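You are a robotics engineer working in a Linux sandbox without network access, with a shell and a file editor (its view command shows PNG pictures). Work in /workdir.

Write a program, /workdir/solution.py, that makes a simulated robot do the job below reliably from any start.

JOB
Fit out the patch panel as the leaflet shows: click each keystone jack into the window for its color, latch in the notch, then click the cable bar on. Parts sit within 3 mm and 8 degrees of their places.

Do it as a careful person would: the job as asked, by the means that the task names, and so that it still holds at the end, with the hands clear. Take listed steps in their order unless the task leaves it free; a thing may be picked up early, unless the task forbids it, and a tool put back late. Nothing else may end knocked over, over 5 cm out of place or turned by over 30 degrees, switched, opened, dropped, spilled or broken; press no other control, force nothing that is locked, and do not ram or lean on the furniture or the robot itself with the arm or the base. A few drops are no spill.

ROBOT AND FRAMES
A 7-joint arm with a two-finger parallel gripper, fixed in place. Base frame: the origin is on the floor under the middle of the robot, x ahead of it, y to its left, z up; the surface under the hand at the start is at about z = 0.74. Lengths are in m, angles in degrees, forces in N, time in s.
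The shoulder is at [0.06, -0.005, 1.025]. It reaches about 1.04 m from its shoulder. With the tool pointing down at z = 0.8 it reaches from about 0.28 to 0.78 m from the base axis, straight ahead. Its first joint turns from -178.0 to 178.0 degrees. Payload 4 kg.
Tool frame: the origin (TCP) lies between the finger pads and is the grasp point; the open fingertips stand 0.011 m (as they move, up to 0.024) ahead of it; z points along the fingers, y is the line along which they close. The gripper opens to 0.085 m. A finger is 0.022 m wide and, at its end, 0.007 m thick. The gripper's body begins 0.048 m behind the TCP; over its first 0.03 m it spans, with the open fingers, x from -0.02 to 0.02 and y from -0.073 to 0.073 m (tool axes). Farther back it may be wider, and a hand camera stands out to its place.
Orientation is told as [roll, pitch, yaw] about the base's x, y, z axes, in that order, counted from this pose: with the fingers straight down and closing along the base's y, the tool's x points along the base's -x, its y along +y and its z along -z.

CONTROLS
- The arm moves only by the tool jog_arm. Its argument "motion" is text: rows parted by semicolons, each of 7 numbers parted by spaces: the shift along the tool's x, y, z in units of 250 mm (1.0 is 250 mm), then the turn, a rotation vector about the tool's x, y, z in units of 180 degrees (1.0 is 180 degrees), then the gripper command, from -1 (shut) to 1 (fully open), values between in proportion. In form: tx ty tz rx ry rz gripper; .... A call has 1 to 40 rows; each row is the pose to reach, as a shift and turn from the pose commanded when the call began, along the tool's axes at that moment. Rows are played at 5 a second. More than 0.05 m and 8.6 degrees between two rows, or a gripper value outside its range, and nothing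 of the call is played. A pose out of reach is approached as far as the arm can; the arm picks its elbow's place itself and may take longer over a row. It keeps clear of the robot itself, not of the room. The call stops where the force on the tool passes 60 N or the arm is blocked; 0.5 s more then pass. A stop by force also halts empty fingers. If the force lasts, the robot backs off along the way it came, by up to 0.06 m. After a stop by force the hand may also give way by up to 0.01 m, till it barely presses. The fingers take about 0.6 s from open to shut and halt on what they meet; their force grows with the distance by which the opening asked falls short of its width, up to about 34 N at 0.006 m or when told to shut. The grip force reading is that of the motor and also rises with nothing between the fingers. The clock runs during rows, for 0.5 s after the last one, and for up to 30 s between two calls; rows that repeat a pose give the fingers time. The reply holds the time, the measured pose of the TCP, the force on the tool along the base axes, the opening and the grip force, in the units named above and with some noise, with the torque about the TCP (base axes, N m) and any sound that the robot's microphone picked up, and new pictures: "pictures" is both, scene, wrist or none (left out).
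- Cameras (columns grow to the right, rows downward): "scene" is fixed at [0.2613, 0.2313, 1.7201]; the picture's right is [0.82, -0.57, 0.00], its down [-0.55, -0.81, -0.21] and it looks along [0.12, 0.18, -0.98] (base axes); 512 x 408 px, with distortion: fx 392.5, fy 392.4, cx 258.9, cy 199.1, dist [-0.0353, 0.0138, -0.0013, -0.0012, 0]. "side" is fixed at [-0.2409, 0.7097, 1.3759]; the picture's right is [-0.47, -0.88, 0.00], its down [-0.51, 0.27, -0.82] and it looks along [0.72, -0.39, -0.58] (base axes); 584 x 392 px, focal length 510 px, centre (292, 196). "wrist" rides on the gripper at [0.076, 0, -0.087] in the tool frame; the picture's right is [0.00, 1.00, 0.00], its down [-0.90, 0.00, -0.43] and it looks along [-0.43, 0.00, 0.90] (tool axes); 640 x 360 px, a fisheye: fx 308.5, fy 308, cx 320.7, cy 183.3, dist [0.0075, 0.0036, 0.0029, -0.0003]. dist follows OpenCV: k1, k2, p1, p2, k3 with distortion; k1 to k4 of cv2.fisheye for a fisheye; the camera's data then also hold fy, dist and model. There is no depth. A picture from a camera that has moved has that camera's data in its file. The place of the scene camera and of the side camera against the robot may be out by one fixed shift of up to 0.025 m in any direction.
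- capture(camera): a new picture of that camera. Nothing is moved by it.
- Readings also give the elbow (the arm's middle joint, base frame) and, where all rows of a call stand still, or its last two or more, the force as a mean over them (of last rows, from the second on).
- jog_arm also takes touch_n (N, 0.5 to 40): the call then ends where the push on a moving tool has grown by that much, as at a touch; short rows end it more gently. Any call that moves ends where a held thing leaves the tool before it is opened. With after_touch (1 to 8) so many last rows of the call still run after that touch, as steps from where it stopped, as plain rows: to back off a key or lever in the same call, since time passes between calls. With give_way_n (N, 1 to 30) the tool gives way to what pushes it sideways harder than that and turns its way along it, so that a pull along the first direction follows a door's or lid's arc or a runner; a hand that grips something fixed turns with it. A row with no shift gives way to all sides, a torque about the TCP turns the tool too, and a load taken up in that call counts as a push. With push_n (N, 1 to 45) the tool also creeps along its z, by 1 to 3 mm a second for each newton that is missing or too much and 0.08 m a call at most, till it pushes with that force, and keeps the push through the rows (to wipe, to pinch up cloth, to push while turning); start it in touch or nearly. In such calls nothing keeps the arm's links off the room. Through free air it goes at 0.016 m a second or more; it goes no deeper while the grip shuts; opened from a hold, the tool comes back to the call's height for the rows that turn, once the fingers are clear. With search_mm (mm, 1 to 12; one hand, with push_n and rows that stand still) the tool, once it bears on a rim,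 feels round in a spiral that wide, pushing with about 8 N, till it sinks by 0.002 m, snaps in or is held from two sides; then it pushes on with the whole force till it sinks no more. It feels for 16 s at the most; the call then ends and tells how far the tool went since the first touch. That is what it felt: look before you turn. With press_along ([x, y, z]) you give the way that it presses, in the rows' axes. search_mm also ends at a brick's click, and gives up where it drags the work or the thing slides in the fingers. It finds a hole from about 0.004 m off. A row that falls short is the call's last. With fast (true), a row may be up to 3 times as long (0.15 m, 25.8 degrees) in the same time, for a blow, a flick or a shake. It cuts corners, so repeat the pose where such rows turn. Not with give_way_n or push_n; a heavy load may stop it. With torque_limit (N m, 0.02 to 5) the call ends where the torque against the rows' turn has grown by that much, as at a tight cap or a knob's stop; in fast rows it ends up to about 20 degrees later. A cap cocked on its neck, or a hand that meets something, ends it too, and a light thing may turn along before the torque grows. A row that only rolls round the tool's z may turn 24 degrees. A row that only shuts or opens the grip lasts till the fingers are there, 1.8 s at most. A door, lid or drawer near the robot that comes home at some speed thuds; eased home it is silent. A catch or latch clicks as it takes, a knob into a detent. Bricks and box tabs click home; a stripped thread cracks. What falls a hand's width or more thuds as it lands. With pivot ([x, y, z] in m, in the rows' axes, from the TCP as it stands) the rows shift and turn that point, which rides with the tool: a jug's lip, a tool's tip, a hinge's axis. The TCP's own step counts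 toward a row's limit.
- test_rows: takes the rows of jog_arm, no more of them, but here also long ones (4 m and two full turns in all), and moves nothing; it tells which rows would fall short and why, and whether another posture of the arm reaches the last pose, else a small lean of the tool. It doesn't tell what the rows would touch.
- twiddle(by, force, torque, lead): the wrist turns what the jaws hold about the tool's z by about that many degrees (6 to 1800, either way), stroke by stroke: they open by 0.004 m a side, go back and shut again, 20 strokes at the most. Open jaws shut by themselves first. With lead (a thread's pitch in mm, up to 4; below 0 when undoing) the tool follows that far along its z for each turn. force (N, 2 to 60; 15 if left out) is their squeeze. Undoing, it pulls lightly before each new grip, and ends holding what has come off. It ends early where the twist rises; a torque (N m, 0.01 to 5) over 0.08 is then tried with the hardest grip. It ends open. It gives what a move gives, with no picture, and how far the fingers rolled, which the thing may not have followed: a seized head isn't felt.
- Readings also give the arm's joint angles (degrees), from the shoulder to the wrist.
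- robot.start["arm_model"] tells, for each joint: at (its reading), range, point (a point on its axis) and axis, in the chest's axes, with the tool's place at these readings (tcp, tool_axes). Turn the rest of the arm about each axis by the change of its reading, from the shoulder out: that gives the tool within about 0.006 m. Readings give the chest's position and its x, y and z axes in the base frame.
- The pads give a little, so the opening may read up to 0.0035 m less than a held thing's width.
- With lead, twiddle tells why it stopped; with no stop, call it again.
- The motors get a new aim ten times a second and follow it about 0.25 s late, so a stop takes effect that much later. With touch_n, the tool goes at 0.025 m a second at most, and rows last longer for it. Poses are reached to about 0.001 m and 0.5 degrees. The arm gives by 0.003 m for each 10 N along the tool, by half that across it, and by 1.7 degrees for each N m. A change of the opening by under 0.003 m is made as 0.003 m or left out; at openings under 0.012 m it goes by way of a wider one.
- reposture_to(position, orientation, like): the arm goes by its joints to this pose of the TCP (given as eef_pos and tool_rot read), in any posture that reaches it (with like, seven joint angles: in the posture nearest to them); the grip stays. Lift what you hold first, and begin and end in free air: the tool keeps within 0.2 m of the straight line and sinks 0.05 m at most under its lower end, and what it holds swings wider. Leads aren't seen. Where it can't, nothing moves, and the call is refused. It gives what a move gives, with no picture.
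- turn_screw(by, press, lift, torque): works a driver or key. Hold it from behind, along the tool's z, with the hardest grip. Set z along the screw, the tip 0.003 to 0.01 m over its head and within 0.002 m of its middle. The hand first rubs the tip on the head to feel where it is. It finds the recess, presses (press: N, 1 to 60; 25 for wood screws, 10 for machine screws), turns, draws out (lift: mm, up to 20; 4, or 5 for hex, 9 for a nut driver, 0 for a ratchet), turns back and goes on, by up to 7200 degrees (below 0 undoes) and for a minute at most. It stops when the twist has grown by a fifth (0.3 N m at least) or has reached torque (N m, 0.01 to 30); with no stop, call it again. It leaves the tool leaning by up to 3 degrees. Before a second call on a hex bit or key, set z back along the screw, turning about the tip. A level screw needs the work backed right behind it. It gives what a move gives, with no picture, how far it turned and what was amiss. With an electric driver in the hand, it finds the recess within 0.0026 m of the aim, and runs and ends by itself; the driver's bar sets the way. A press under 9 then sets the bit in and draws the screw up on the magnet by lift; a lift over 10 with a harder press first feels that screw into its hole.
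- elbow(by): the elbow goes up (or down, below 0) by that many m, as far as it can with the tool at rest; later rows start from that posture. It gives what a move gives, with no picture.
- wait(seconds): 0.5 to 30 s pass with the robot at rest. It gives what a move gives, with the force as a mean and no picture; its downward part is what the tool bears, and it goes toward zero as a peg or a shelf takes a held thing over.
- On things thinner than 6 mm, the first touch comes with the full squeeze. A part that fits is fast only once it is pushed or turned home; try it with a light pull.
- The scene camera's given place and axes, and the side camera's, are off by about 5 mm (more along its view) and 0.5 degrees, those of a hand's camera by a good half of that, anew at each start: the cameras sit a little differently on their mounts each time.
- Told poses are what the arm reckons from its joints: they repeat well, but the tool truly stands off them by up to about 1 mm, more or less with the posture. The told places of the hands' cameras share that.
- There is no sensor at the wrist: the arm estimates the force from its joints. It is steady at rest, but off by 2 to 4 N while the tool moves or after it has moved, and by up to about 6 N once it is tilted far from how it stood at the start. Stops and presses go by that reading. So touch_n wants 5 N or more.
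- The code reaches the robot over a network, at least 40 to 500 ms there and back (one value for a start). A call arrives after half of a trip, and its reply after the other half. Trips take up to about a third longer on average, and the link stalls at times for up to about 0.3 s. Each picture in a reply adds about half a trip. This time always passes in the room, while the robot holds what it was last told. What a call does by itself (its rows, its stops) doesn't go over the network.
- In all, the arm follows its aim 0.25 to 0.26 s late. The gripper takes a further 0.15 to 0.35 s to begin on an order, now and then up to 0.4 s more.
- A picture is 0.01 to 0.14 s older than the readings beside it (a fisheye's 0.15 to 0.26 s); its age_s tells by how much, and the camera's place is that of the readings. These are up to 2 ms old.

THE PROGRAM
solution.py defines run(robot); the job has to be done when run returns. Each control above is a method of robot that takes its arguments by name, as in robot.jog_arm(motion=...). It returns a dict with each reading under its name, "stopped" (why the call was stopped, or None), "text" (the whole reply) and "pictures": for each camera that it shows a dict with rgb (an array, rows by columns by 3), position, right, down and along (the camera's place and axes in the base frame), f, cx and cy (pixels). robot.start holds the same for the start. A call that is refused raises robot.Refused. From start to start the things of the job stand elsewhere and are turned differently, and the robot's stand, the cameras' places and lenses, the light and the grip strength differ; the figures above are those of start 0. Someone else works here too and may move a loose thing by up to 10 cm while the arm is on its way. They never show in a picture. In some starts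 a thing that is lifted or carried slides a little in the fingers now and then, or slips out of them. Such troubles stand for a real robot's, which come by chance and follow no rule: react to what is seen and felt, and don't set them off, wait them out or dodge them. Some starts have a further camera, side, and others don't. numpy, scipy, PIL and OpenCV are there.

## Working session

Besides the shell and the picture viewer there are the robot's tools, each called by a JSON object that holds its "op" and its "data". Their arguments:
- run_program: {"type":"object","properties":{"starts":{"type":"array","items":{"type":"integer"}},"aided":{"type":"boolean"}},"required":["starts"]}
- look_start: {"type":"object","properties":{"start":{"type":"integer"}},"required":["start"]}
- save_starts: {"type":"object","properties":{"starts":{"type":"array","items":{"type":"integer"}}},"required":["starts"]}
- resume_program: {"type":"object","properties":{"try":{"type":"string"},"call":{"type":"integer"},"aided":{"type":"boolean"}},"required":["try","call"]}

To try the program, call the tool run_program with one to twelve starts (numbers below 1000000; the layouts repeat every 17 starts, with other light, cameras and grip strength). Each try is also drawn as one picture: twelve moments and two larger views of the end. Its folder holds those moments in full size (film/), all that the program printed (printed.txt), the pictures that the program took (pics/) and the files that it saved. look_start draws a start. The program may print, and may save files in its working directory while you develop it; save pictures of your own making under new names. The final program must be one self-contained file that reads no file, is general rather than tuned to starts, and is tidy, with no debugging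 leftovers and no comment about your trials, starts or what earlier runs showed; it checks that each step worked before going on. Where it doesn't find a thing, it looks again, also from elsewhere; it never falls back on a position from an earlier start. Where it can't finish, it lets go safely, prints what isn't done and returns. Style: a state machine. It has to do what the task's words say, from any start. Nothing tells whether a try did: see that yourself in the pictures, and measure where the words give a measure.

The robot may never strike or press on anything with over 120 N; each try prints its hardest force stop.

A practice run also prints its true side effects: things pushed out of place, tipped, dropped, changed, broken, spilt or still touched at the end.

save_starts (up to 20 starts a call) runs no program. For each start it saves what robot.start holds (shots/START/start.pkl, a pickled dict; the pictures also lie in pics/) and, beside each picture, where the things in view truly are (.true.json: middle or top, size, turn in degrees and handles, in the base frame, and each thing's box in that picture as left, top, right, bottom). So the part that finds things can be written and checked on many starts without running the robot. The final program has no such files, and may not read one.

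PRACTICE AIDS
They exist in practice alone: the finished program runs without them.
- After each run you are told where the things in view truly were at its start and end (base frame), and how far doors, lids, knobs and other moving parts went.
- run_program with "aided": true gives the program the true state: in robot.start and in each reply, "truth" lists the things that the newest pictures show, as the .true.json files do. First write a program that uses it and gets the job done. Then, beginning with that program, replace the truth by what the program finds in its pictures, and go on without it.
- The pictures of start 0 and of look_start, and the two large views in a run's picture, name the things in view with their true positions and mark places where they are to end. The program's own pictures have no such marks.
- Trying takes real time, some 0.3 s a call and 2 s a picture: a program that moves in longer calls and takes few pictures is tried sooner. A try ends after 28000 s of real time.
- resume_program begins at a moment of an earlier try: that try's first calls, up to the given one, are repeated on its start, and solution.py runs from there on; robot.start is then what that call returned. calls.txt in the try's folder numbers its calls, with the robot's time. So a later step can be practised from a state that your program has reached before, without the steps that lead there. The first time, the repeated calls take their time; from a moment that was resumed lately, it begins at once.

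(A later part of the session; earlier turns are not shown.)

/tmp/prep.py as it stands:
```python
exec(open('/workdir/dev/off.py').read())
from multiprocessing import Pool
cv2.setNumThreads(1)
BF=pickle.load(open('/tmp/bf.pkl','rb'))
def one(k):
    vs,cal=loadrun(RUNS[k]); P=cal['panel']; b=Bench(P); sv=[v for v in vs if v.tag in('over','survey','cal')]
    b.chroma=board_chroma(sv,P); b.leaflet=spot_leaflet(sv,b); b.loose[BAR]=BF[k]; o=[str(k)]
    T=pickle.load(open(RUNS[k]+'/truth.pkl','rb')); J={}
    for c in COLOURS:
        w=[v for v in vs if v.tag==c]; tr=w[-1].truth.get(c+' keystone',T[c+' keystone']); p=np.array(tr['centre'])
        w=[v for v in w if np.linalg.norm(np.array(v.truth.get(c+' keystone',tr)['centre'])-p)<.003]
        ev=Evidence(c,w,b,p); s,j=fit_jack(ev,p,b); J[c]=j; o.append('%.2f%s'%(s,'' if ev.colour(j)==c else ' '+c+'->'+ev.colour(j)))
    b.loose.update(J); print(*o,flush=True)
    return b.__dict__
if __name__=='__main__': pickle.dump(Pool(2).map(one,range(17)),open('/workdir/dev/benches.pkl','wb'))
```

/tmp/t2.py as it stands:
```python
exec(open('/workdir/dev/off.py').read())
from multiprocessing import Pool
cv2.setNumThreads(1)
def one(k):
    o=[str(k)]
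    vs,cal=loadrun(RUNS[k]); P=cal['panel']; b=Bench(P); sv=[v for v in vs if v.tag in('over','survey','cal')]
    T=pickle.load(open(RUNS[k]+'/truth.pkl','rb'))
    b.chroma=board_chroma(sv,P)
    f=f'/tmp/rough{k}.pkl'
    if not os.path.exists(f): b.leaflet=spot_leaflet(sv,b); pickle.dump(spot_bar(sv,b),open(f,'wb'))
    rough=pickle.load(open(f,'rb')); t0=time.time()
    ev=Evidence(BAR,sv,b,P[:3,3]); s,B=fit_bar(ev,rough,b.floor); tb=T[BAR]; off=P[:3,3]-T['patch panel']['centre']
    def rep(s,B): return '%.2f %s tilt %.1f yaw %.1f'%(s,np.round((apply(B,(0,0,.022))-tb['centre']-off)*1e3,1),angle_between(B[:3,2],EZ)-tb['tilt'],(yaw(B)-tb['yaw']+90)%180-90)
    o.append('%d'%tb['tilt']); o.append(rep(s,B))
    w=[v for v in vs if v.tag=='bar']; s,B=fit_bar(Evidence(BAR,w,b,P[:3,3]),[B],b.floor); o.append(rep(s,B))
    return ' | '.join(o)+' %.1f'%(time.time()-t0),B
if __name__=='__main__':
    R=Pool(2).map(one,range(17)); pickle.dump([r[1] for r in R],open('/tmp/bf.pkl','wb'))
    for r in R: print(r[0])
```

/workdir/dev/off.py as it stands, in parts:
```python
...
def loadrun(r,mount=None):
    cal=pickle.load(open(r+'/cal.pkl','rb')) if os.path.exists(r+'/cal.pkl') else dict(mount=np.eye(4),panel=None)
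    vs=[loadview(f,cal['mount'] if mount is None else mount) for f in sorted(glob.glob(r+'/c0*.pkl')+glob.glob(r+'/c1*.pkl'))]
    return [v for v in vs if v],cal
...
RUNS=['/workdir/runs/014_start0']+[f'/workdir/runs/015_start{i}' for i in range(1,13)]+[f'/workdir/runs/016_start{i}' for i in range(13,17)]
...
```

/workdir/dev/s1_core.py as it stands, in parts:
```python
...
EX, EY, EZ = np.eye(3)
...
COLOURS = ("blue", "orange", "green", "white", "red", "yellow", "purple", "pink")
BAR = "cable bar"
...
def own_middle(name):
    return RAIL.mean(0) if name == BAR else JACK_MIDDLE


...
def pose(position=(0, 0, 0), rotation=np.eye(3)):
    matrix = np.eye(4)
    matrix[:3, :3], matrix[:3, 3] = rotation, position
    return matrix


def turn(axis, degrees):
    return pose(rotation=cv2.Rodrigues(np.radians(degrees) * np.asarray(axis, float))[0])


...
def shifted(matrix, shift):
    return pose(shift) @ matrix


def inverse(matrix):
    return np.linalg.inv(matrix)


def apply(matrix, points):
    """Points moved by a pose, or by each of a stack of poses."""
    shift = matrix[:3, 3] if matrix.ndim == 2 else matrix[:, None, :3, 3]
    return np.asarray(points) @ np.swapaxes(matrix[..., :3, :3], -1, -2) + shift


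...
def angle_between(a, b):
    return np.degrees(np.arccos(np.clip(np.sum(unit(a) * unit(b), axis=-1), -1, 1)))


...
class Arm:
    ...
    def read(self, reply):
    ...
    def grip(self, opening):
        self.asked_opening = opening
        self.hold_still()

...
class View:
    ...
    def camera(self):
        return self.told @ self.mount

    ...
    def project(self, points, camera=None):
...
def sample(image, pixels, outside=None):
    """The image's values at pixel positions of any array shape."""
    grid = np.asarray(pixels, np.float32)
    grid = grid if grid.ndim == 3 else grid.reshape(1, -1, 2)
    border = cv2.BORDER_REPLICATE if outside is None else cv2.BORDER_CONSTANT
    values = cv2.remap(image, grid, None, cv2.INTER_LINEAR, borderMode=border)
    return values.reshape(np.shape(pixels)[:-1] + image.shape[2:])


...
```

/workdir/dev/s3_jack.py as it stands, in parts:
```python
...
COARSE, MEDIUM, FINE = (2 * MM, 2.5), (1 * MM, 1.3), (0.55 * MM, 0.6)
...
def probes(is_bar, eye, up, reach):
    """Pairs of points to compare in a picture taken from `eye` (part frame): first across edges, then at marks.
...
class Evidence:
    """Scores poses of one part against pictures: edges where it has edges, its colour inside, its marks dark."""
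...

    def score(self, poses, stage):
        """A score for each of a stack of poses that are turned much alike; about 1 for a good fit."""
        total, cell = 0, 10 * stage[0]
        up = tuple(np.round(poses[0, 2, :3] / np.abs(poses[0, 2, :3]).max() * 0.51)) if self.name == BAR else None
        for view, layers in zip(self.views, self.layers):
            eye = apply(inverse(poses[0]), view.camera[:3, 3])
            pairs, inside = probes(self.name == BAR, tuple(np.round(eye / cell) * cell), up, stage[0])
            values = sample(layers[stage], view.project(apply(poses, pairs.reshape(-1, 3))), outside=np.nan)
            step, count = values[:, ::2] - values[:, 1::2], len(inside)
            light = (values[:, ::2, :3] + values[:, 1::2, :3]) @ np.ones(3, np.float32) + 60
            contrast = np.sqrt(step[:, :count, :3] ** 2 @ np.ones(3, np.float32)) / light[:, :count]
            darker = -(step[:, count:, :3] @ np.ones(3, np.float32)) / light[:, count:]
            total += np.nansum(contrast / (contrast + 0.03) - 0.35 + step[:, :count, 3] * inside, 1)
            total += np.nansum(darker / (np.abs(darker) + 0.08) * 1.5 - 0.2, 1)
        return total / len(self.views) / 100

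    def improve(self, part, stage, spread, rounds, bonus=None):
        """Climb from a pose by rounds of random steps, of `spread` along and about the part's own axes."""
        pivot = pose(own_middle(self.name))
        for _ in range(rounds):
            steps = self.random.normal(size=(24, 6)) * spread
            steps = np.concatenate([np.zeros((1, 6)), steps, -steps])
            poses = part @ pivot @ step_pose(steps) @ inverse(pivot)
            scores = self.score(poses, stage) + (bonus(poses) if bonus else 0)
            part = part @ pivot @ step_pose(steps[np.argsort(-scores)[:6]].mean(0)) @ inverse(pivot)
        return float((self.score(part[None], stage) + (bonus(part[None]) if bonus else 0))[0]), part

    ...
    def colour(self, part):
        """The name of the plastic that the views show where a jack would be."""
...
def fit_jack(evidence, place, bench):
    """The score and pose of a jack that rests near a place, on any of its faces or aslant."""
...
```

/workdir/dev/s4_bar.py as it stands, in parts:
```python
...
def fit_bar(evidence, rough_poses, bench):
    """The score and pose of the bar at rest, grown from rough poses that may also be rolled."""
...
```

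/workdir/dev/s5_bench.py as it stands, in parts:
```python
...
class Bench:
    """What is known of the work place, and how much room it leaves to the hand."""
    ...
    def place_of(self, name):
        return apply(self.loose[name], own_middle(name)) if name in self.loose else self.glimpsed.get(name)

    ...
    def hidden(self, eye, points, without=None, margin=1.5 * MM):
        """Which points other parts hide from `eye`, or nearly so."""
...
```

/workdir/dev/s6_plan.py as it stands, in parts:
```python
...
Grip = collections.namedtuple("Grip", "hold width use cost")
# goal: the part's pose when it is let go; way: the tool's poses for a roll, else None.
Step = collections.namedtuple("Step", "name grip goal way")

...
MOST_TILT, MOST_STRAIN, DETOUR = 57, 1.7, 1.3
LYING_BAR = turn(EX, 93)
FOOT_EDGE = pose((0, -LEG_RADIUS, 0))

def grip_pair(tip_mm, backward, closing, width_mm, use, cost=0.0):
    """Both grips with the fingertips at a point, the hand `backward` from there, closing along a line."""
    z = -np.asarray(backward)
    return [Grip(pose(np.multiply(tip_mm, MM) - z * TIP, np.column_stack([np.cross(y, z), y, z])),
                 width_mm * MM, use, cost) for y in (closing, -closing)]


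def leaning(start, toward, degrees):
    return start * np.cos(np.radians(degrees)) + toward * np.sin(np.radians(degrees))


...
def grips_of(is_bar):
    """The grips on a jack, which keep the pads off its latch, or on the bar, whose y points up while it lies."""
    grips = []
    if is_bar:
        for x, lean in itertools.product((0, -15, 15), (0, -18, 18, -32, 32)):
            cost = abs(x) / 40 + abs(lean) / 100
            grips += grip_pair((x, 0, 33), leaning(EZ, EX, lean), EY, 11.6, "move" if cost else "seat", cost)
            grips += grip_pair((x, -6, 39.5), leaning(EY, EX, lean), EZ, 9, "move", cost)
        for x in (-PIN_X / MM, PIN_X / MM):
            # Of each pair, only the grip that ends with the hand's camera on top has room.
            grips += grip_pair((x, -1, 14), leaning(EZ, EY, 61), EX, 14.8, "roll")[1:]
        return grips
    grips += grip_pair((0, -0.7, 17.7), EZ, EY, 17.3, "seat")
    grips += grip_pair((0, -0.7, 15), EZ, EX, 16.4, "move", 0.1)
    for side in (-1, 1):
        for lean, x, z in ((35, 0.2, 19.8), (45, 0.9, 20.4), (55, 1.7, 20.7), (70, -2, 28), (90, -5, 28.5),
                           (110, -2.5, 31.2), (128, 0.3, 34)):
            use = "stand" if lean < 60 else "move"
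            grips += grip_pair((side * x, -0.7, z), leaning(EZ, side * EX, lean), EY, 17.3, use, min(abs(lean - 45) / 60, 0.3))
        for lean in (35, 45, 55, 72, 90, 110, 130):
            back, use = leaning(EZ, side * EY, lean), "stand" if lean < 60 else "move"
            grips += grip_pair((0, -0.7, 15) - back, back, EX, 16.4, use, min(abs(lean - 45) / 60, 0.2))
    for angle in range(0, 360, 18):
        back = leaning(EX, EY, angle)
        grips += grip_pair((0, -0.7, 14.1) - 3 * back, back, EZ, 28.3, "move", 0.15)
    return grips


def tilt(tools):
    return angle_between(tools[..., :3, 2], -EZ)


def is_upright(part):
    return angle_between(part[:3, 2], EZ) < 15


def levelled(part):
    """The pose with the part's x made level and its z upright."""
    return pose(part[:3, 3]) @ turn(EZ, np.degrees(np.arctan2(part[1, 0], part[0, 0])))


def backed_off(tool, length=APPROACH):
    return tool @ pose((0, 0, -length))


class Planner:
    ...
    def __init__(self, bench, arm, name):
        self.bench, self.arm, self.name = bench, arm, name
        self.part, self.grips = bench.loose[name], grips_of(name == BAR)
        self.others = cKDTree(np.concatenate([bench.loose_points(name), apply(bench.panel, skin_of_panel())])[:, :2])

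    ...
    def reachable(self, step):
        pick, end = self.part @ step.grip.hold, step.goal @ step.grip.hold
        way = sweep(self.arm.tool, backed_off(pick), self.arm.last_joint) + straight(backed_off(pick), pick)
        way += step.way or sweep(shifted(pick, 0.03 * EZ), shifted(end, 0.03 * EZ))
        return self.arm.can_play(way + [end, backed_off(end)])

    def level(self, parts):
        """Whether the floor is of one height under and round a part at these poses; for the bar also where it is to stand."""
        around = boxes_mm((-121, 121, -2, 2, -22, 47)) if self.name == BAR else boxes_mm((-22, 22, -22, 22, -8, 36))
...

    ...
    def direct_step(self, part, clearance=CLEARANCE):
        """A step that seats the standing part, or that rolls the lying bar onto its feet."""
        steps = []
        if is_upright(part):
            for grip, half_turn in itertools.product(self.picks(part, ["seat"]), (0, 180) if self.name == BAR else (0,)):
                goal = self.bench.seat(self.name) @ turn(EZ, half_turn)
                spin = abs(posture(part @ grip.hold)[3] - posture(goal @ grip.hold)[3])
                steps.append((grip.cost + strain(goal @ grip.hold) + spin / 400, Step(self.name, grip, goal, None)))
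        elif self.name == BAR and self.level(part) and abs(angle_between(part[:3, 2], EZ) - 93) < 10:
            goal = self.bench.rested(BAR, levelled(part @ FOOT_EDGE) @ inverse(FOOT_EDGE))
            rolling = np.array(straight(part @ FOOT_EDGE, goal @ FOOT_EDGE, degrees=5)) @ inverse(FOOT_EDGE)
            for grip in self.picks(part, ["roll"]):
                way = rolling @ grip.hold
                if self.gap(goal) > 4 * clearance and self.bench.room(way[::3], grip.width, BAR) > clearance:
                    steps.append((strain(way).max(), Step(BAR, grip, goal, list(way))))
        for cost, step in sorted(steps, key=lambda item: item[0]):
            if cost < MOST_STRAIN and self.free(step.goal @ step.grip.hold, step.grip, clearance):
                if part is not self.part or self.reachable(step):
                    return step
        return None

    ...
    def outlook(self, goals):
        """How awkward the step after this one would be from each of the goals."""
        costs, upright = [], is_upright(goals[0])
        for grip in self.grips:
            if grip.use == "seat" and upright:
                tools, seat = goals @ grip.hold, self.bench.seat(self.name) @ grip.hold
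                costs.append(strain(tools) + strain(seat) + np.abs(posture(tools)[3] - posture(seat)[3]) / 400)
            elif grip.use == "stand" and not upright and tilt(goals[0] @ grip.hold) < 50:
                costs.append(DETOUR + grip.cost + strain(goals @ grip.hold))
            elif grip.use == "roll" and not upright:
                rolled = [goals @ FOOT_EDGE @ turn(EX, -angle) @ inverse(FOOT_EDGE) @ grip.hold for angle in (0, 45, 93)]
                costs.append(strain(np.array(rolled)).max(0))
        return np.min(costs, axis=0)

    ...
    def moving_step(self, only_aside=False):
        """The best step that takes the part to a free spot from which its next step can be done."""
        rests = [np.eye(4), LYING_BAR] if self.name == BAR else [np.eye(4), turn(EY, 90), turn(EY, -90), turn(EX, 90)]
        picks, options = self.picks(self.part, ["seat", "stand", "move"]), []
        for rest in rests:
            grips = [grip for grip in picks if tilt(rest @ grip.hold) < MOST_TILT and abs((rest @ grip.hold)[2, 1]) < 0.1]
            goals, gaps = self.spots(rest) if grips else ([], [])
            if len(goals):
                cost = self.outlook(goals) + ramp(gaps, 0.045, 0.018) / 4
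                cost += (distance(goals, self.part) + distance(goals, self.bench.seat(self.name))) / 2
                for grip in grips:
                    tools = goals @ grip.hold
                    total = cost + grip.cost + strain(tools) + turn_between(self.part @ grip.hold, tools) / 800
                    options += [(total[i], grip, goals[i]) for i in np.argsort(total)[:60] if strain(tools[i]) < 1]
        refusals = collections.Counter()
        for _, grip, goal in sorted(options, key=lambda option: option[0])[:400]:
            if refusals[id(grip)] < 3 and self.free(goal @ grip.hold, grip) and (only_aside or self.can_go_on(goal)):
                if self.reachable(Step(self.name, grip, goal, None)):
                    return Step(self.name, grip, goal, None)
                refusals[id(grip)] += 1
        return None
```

View /tmp/o.png

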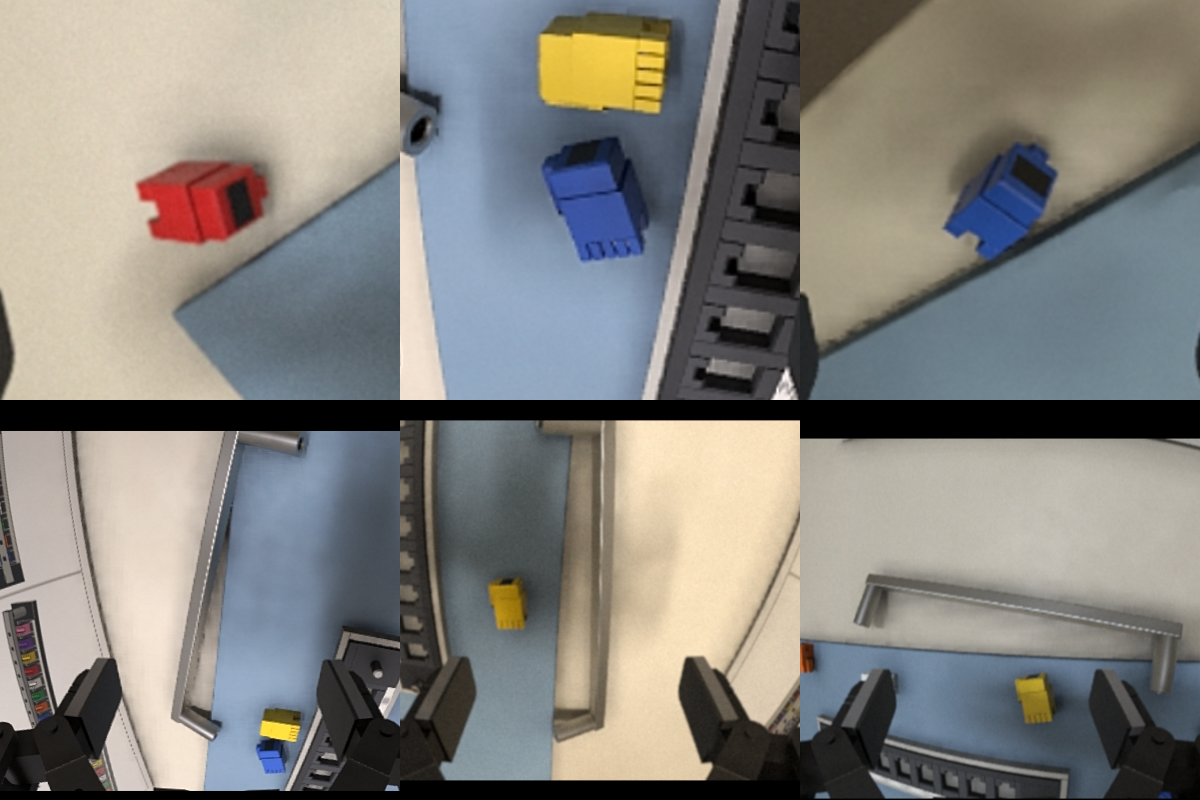

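```bash
cd /workdir; python - <<'EOF'
s=open('/workdir/dev/s6_plan.py').read()
s=s.replace('''        for x, lean in itertools.product((0, -15, 15), (0, -18, 18, -32, 32)):
            cost = abs(x) / 40 + abs(lean) / 100
            grips += grip_pair((x, 0, 33), leaning(EZ, EX, lean), EY, 11.6, "move" if cost else "seat", cost)
            grips += grip_pair((x, -6, 39.5), leaning(EY, EX, lean), EZ, 9, "move", cost)
''','''        for x, lean in ((0, 0), (-20, 0), (20, 0), (0, -18), (0, 18), (0, -32), (0, 32)):
            cost = abs(x) / 50 + abs(lean) / 100
            grips += grip_pair((x, 0, 33), leaning(EZ, EX, lean), EY, 11.6, "move" if cost else "seat", cost)
            for askew in (0, -10, 10):
                back = leaning(leaning(EY, EZ, askew), EX, lean)
                grips += grip_pair((x, 0, 39.5) - 6 * back, back, leaning(EZ, -EY, askew), 12, "move", cost + abs(askew) / 25)
''')
s=s.replace('''        rests = [np.eye(4), LYING_BAR] if self.name == BAR else [np.eye(4), turn(EY, 90), turn(EY, -90), turn(EX, 90)]
        picks, options = self.picks(self.part, ["seat", "stand", "move"]), []
        for rest in rests:
            grips = [grip for grip in picks if tilt(rest @ grip.hold) < MOST_TILT and abs((rest @ grip.hold)[2, 1]) < 0.1]
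''','''        picks, options = self.picks(self.part, ["seat", "stand", "move"]), []
        for rest in BAR_RESTS if self.name == BAR else JACK_RESTS:
            grips = [grip for grip in picks if tilt(rest @ grip.hold) < MOST_TILT and abs((rest @ grip.hold)[2, 1]) < 0.24]
''')
s=s.replace('''LYING_BAR = turn(EX, 93)
''','''JACK_RESTS = [np.eye(4), turn(EY, 90), turn(EY, -90), turn(EX, 90), turn(EX, -104)]
BAR_RESTS = [np.eye(4), turn(EX, 93)]
''')
s=s.replace('''Step = collections.namedtuple("Step", "name grip goal way")''','''Step = collections.namedtuple("Step", "action grip start goal way", defaults=[None])''')
s=s.replace("# goal: the part's pose when it is let go; way: the tool's poses for a roll, else None.","# action: seat, roll or move; start, goal: the part's poses when it is taken and let go; way: the tool's poses in a roll.")
s=s.replace('''        self.part, self.grips = bench.loose[name], grips_of(name == BAR)
''','''        self.part, self.grips = squared(name, bench.loose[name]), grips_of(name == BAR)
''')
s=s.replace('''def backed_off(''','''def squared(name, part):
    """The pose to plan with: a part that stands is plumb, and a lying bar is rolled about its rail till it lies flat."""
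    if name != BAR and not is_upright(part):
        return part
    middle = pose(own_middle(name))
    part = part @ turn(EZ, 180) if name == BAR and part[2, 1] < -0.5 else part
    rest = BAR_RESTS[0] if is_upright(part) else BAR_RESTS[1]
    return levelled(part @ middle) @ rest @ inverse(middle)


def backed_off(''')
s=s.replace("Step(self.name, grip, goal, None)))\n        elif self.name == BAR and self.level(part) and abs(angle_between(part[:3, 2], EZ) - 93) < 10:",'Step("seat", grip, part, goal)))\n        elif self.name == BAR and self.level(part):')
s=s.replace("Step(BAR, grip, goal, list(way))",'Step("roll", grip, part, goal, list(way))')
s=s.replace('''                if self.reachable(Step(self.name, grip, goal, None)):
                    return Step(self.name, grip, goal, None)
''','''                step = Step("move", grip, self.part, goal)
                if self.reachable(step):
                    return step
''')
s=s.replace("pick, end = self.part @ step.grip.hold, step.goal","pick, end = step.start @ step.grip.hold, step.goal")
s=s.replace("and tilt(goals[0] @ grip.hold) < 50:","and tilt(goals[0] @ grip.hold) < 52:")
open('/workdir/dev/s6_plan.py','w').write(s)

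s=open('/workdir/dev/s3_jack.py').read()
a=s.index('    def score(self, poses, stage):'); b=s.index('    def improve(')
s=s[:a]+'''    def votes(self, poses, stage):
        """For each view, what each probe says of each of a stack of poses that are turned much alike; NaN if hidden."""
        cell = 10 * stage[0]
        up = tuple(np.round(poses[0, 2, :3] / np.abs(poses[0, 2, :3]).max() * 0.51)) if self.name == BAR else None
        for view, layers in zip(self.views, self.layers):
            eye = apply(inverse(poses[0]), view.camera[:3, 3])
            pairs, inside = probes(self.name == BAR, tuple(np.round(eye / cell) * cell), up, stage[0])
            values = sample(layers[stage], view.project(apply(poses, pairs.reshape(-1, 3))), outside=np.nan)
            step, count = values[:, ::2] - values[:, 1::2], len(inside)
            light = (values[:, ::2, :3] + values[:, 1::2, :3]) @ np.ones(3, np.float32) + 60
            contrast = np.sqrt(step[:, :count, :3] ** 2 @ np.ones(3, np.float32)) / light[:, :count]
            darker = -(step[:, count:, :3] @ np.ones(3, np.float32)) / light[:, count:]
            yield np.hstack([contrast / (contrast + 0.03) - 0.35 + step[:, :count, 3] * inside,
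                             darker / (np.abs(darker) + 0.08) * 1.5 - 0.2])

    def score(self, poses, stage):
        return sum(np.nansum(votes, 1) for votes in self.votes(poses, stage)) / len(self.views) / 100

    def agreement(self, part):
        """The mean vote for a pose in each view that shows enough of it: about 0.5 if right, below 0 if nothing is there."""
        return [np.nanmean(votes) for votes in self.votes(part[None], FINE) if np.isfinite(votes).sum() > 30]

'''+s[b:]
open('/workdir/dev/s3_jack.py','w').write(s)
EOF
python /tmp/tp.py | grep -o "^[0-9]* \|[a-z]*:NONE[^|]*\|cab:.*" | tr '\n' ' ' | sed 's/ \([0-9]*\)  /\n\1 /g'; echo
cat > /tmp/tq.py <<'EOF'
exec(open('/workdir/dev/off.py').read())
from multiprocessing import Pool
cv2.setNumThreads(1)
BS=pickle.load(open('/workdir/dev/benches.pkl','rb'))
def one(k):
    vs,cal=loadrun(RUNS[k]); b=Bench(BS[k]['panel']); b.chroma=BS[k]['chroma']; b.loose=dict(BS[k]['loose']); o=[str(k)]
    A=[]
    for n in COLOURS:
        w=[v for v in vs if v.tag==n]; A.append(Evidence(n,w,b,b.place_of(n)).agreement(b.loose[n]))
    o.append('jack min %s white %s'%(np.round(np.sort(np.concatenate(A[:3]+A[4:]))[:3],2),np.round(A[3],2)))
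    w=[v for v in vs if v.tag=='bar']; ev=Evidence(BAR,w,b,b.place_of(BAR)); o.append('bar %s'%np.round(ev.agreement(b.loose[BAR]),2))
    s,B=fit_bar(ev,[shifted(b.loose[BAR],(.03,-.03,0))],b); o.append('wrongbar %.2f'%np.mean(ev.agreement(B)))
    sv=[v for v in vs if v.tag in('over','survey')]; o.append('svbar %s'%np.round(Evidence(BAR,sv,b,b.place_of(BAR)).agreement(b.loose[BAR]),2))
    # false fits
    del b.loose['white']; p=apply(b.loose[BAR],(.111,0,.017)); del b.loose[BAR]
    ev=Evidence('white',w[1:],b,p); s,j=fit_jack(ev,p,b); o.append('w@leg %.2f %s'%(np.mean(ev.agreement(j)),ev.colour(j)))
    p=apply(b.panel,(.06,-.02,.005)); ev=Evidence('white',[v for v in vs if v.tag=='cal'][:3],b,p); s,j=fit_jack(ev,p,b); o.append('w@panel %.2f %s'%(np.mean(ev.agreement(j)),ev.colour(j)))
    return ' '.join(o)
if __name__=='__main__':
    for r in Pool(2).imap(one,range(17)): print(r,flush=True)
EOF
python /tmp/tq.py
```

```text
0  cab:mo2/2(0.6,0.0) [185. -15.] ro32/61(1.0,0.6) [177. -15.] se0/0(0.0,0.0) [0. 0.]
1 cab:mo3/2(0.0,0.0) [245. -15.] ro32/61(0.0,0.7) [237. -15.] se0/0(0.0,0.0) [-0.  0.]
2 cab:se0/0(0.3,0.0) [ 0. -0.]
3 cab:se0/0(0.0,0.0) [0. 0.]
4 cab:mo3/2(0.1,0.0) [185. -15.] ro32/61(0.2,0.4) [177. -15.] se0/0(0.0,0.0) [0. 0.]
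5 cab:mo9/2(1.6,0.0) [215. -15.] ro32/61(0.1,0.5) [207. -15.] se0/0(0.0,0.0) [0. 0.]
6 blu:NONE(0)  cab:mo16/2(3.0,0.0) [185. -15.] ro32/61(0.0,0.9) [177. -15.] se0/0(0.0,0.0) [0. 0.]
7 cab:se0/0(0.0,0.0) [ 0. -0.]
8 cab:mo1/2(0.3,0.0) [185. -15.] ro32/61(0.0,0.9) [177. -15.] se0/0(0.0,0.0) [0. 0.]
9 cab:mo28/2(3.2,0.0) [185. -15.] ro32/61(0.0,0.6) [177. -15.] se0/0(0.0,0.0) [ 0. -0.]
10 cab:mo1/2(0.1,0.0) [185. -15.] ro32/61(0.0,0.9) [177. -15.] se0/0(0.0,0.0) [0. 0.]
11 cab:mo7/6(1.8,0.0) [185. -15.] ro32/61(0.9,0.6) [177. -15.] se0/0(0.0,0.0) [-0.  0.]
12 cab:se0/0(0.1,0.0) [ 0. -0.]
13 cab:mo7/2(0.0,0.0) [185. -15.] ro32/61(0.2,0.4) [177. -15.] se0/0(0.0,0.0) [0. 0.]
14 cab:se0/0(0.2,0.0) [-0.  0.]
15 cab:mo0/2(0.0,0.0) [215. -15.] ro32/61(0.0,0.6) [207. -15.] se0/0(0.0,0.0) [ 0. -0.]
16 cab:mo6/2(0.7,0.0) [245. -15.] ro32/61(0.0,0.5) [237. -15.] se0/0(0.0,0.0) [0. 0.] 
0 jack min [0.43 0.45 0.46] white [0.48 0.44 0.43] bar [0.25 0.02 0.14 0.15 0.07] wrongbar -0.14 svbar [ 0.03 -0.06 -0.02] w@leg 0.02 white w@panel 0.08 white
1 jack min [0.5  0.51 0.51] white [0.46 0.53 0.51] bar [0.22 0.14 0.28 0.19 0.24] wrongbar -0.22 svbar [ 0.15 -0.29  0.21] w@leg 0.04 white w@panel 0.07 white
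2 jack min [0.46 0.46 0.49] white [0.25 0.42 0.24] bar [0.37 0.34 0.04 0.28 0.34] wrongbar 0.13 svbar [0.26 0.21] w@leg 0.04 white w@panel 0.11 white
3 jack min [-0.25 -0.12  0.49] white [0.39 0.42 0.47] bar [0.31 0.12 0.32 0.28 0.38] wrongbar 0.14 svbar [ 0.35 -0.13  0.13] w@leg -0.05 white w@panel 0.09 white
4 jack min [0.4  0.49 0.49] white [0.47 0.52 0.58] bar [0.2  0.01 0.2  0.19 0.13] wrongbar -0.11 svbar [ 0.04 -0.35 -0.  ] w@leg 0.08 white w@panel 0.09 white
5 jack min [0.56 0.57 0.58] white [0.45 0.4  0.48] bar [0.33 0.24 0.12 0.06 0.16] wrongbar -0.07 svbar [ 0.11 -0.27 -0.23] w@leg -0.03 white w@panel 0.08 white
6 jack min [0.52 0.57 0.57] white [0.48 0.49 0.51] bar [0.28 0.28 0.35 0.28 0.14] wrongbar 0.02 svbar [ 0.01 -0.35  0.21] w@leg 0.03 white w@panel 0.09 white
7 jack min [-0.25 -0.23  0.43] white [0.51 0.55 0.47] bar [0.3  0.17 0.34 0.26 0.08] wrongbar -0.15 svbar [0.3  0.24 0.21] w@leg -0.05 white w@panel 0.10 white
8 jack min [0.45 0.48 0.48] white [0.42 0.38 0.4 ] bar [0.22 0.06 0.21 0.27 0.16] wrongbar -0.08 svbar [0.16 0.12] w@leg 0.09 white w@panel 0.11 white
9 jack min [0.33 0.34 0.34] white [0.42 0.45 0.31] bar [ 0.17 -0.01  0.19  0.2   0.22] wrongbar 0.01 svbar [ 0.09 -0.35 -0.04] w@leg 0.04 white w@panel 0.08 white
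10 jack min [0.39 0.43 0.46] white [0.44 0.42 0.55] bar [0.26 0.06 0.19 0.26 0.19] wrongbar -0.14 svbar [ 0.09 -0.35  0.21] w@leg 0.00 white w@panel 0.11 white
11 jack min [0.4  0.46 0.47] white [0.59 0.45 0.49] bar [0.19 0.15 0.15 0.2  0.01] wrongbar -0.04 svbar [ 0.05 -0.33 -0.06] w@leg -0.05 white w@panel 0.07 white
12 jack min [0.33 0.4  0.45] white [0.24 0.5  0.47] bar [0.29 0.24 0.32 0.27 0.07] wrongbar 0.11 svbar [0.18 0.22] w@leg -0.05 white w@panel 0.12 white
13 jack min [0.51 0.53 0.55] white [0.48 0.48 0.37] bar [0.33 0.32 0.18 0.07 0.28] wrongbar 0.04 svbar [ 0.24 -0.13  0.14] w@leg -0.01 white w@panel 0.11 white
14 jack min [0.47 0.48 0.57] white [0.5  0.57 0.49] bar [0.32 0.24 0.36 0.32 0.07] wrongbar 0.12 svbar [ 0.34 -0.07  0.26] w@leg 0.01 white w@panel 0.12 white
15 jack min [0.44 0.46 0.47] white [0.44 0.53 0.44] bar [0.29 0.26 0.32 0.32 0.16] wrongbar -0.10 svbar [ 0.19 -0.24  0.16] w@leg 0.14 white w@panel 0.10 white
16 jack min [0.47 0.5  0.53] white [0.42 0.5  0.54] bar [ 0.29 -0.    0.18  0.08  0.23] wrongbar -0.21 svbar [ 0.19 -0.35 -0.15] w@leg 0.02 white w@panel 0.12 white
```

```bash
cd /workdir; python - <<'EOF'
s=open('/workdir/dev/s1_core.py').read()
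s=s.replace("values = cv2.remap(image, grid, None, cv2.INTER_LINEAR, borderMode=border)","values = cv2.remap(image, grid, None, cv2.INTER_LINEAR, borderMode=border, borderValue=(outside or 0,) * 4)")
open('/workdir/dev/s1_core.py','w').write(s)
EOF
sed -i 's/b\.floor)/b)/g' /tmp/t2.py; python /tmp/t2.py | cut -c1-120; python /tmp/prep.py >/dev/null; python /tmp/tq.py | cut -d']' -f3-4
```

```text
0 | 88 | 0.28 [-1.7  1.8  0.1] tilt -0.2 yaw 0.9 | 0.44 [ 0.4  0.3 -0.4] tilt 1.1 yaw 0.1 4.3
1 | 87 | 0.44 [ 0.4 -0.  -0.2] tilt -0.2 yaw -0.5 | 0.54 [ 0.3  0.2 -0.3] tilt 0.8 yaw -0.6 4.4
2 | 0 | 0.58 [ 0.2 -0.9  0.1] tilt 0.4 yaw 0.1 | 0.71 [ 0.2 -0.6  0.4] tilt 0.2 yaw 0.1 4.0
3 | 0 | 0.60 [ 0.4 -0.9  0. ] tilt 0.2 yaw -0.0 | 0.65 [ 0.1 -0.2  0.1] tilt 0.2 yaw -0.0 4.3
4 | 96 | 0.34 [-0.8  0.5 -1.2] tilt -3.9 yaw 0.0 | 0.46 [ 0.7 -1.3 -0.7] tilt -4.6 yaw -0.5 4.8
5 | 97 | 0.24 [-1.5 -1.1  0.8] tilt 0.9 yaw -0.5 | 0.53 [-1.2 -0.3 -0.3] tilt -5.7 yaw 0.1 4.6
6 | 105 | 0.37 [-1.5 -0.7 -0. ] tilt -0.4 yaw -0.2 | 0.68 [-0.1 -2.1  0.5] tilt 1.0 yaw -0.2 4.6
7 | 0 | 0.72 [-0.5 -0.2  0.3] tilt 0.5 yaw 0.1 | 0.64 [-0.4  0.   0.1] tilt 0.2 yaw 0.2 3.8
8 | 90 | 0.51 [-0.3 -0.2 -0.5] tilt -0.3 yaw -0.2 | 0.53 [ 0.5  0.  -0.3] tilt -0.9 yaw -0.1 4.3
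9 | 117 | 0.30 [-0.6 -1.3  0.6] tilt 0.4 yaw -0.0 | 0.42 [-0.2 -1.   1. ] tilt 1.8 yaw 0.1 5.1
10 | 88 | 0.41 [ 0.2 -0.5  0.1] tilt 0.5 yaw -0.2 | 0.59 [ 1.3 -0.6 -0. ] tilt 0.9 yaw -0.2 4.3
11 | 113 | 0.25 [-1.4 -2.1  0.3] tilt -0.3 yaw -0.0 | 0.43 [-0.8 -1.5 -1.5] tilt -6.7 yaw -0.3 4.7
12 | 0 | 0.55 [-1.1 -1.   0.2] tilt 0.0 yaw 0.1 | 0.60 [-0.9 -0.8  0.3] tilt 0.6 yaw 0.1 4.1
13 | 98 | 0.63 [ 0.3 -0.2  0.4] tilt 0.2 yaw 0.3 | 0.56 [ 1.4 -0.2 -0.5] tilt -0.6 yaw 0.4 4.1
14 | 0 | 0.71 [ 0.3 -0.6 -0.2] tilt 0.2 yaw 0.1 | 0.66 [ 0.3 -0.8  0.1] tilt 0.6 yaw 0.2 3.9
15 | 98 | 0.39 [-0.6  0.5 -1.4] tilt -4.9 yaw 0.0 | 0.63 [ 0.  -0.1 -2.1] tilt -7.6 yaw -0.1 4.4
16 | 97 | 0.37 [-1.  -0.6 -1.5] tilt -3.9 yaw 0.7 | 0.53 [-0.3  0.8  0. ] tilt -0.9 yaw 0.4 4.5
 bar [0.25 0.26 0.14 0.15 0.27] wrongbar -0.07 svbar [ 0.03 -0.05 -0.01
 bar [0.27 0.18 0.34 0.18 0.32] wrongbar -0.20 svbar [0.15 0.06 0.22
 bar [0.37 0.34 0.32 0.37 0.39] wrongbar 0.21 svbar [0.25 0.21
 bar [0.31 0.37 0.32 0.28 0.38] wrongbar 0.22 svbar [0.35 0.3  0.21
 bar [0.27 0.27 0.2  0.19 0.19] wrongbar -0.06 svbar [0.04 0.11
 bar [0.26 0.23 0.21 0.34 0.23] wrongbar -0.01 svbar [0.11 0.13
 bar [0.32 0.28 0.37 0.28 0.25] wrongbar 0.08 svbar [0.22 0.21
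 bar [0.34 0.44 0.34 0.26 0.38] wrongbar -0.12 svbar [0.29 0.24 0.21
 bar [0.25 0.19 0.29 0.3  0.16] wrongbar -0.04 svbar [0.16 0.12
 bar [0.23 0.25 0.18 0.2  0.23] wrongbar 0.06 svbar [0.09 0.03
 bar [0.32 0.35 0.16 0.29 0.33] wrongbar -0.08 svbar [0.18 0.22
 bar [0.19 0.23 0.15 0.2  0.25] wrongbar -0.02 svbar [0.   0.04
 bar [0.31 0.31 0.37 0.26 0.33] wrongbar 0.21 svbar [0.18 0.22
 bar [0.33 0.32 0.13 0.3  0.27] wrongbar 0.06 svbar [0.24 0.16 0.17
 bar [0.34 0.31 0.41 0.32 0.35] wrongbar 0.23 svbar [0.34 0.35 0.31
 bar [0.3  0.26 0.32 0.32 0.16] wrongbar -0.07 svbar [0.19 0.06 0.16
 bar [0.31 0.25 0.18 0.26 0.23] wrongbar -0.19 svbar [0.19 0.08
```

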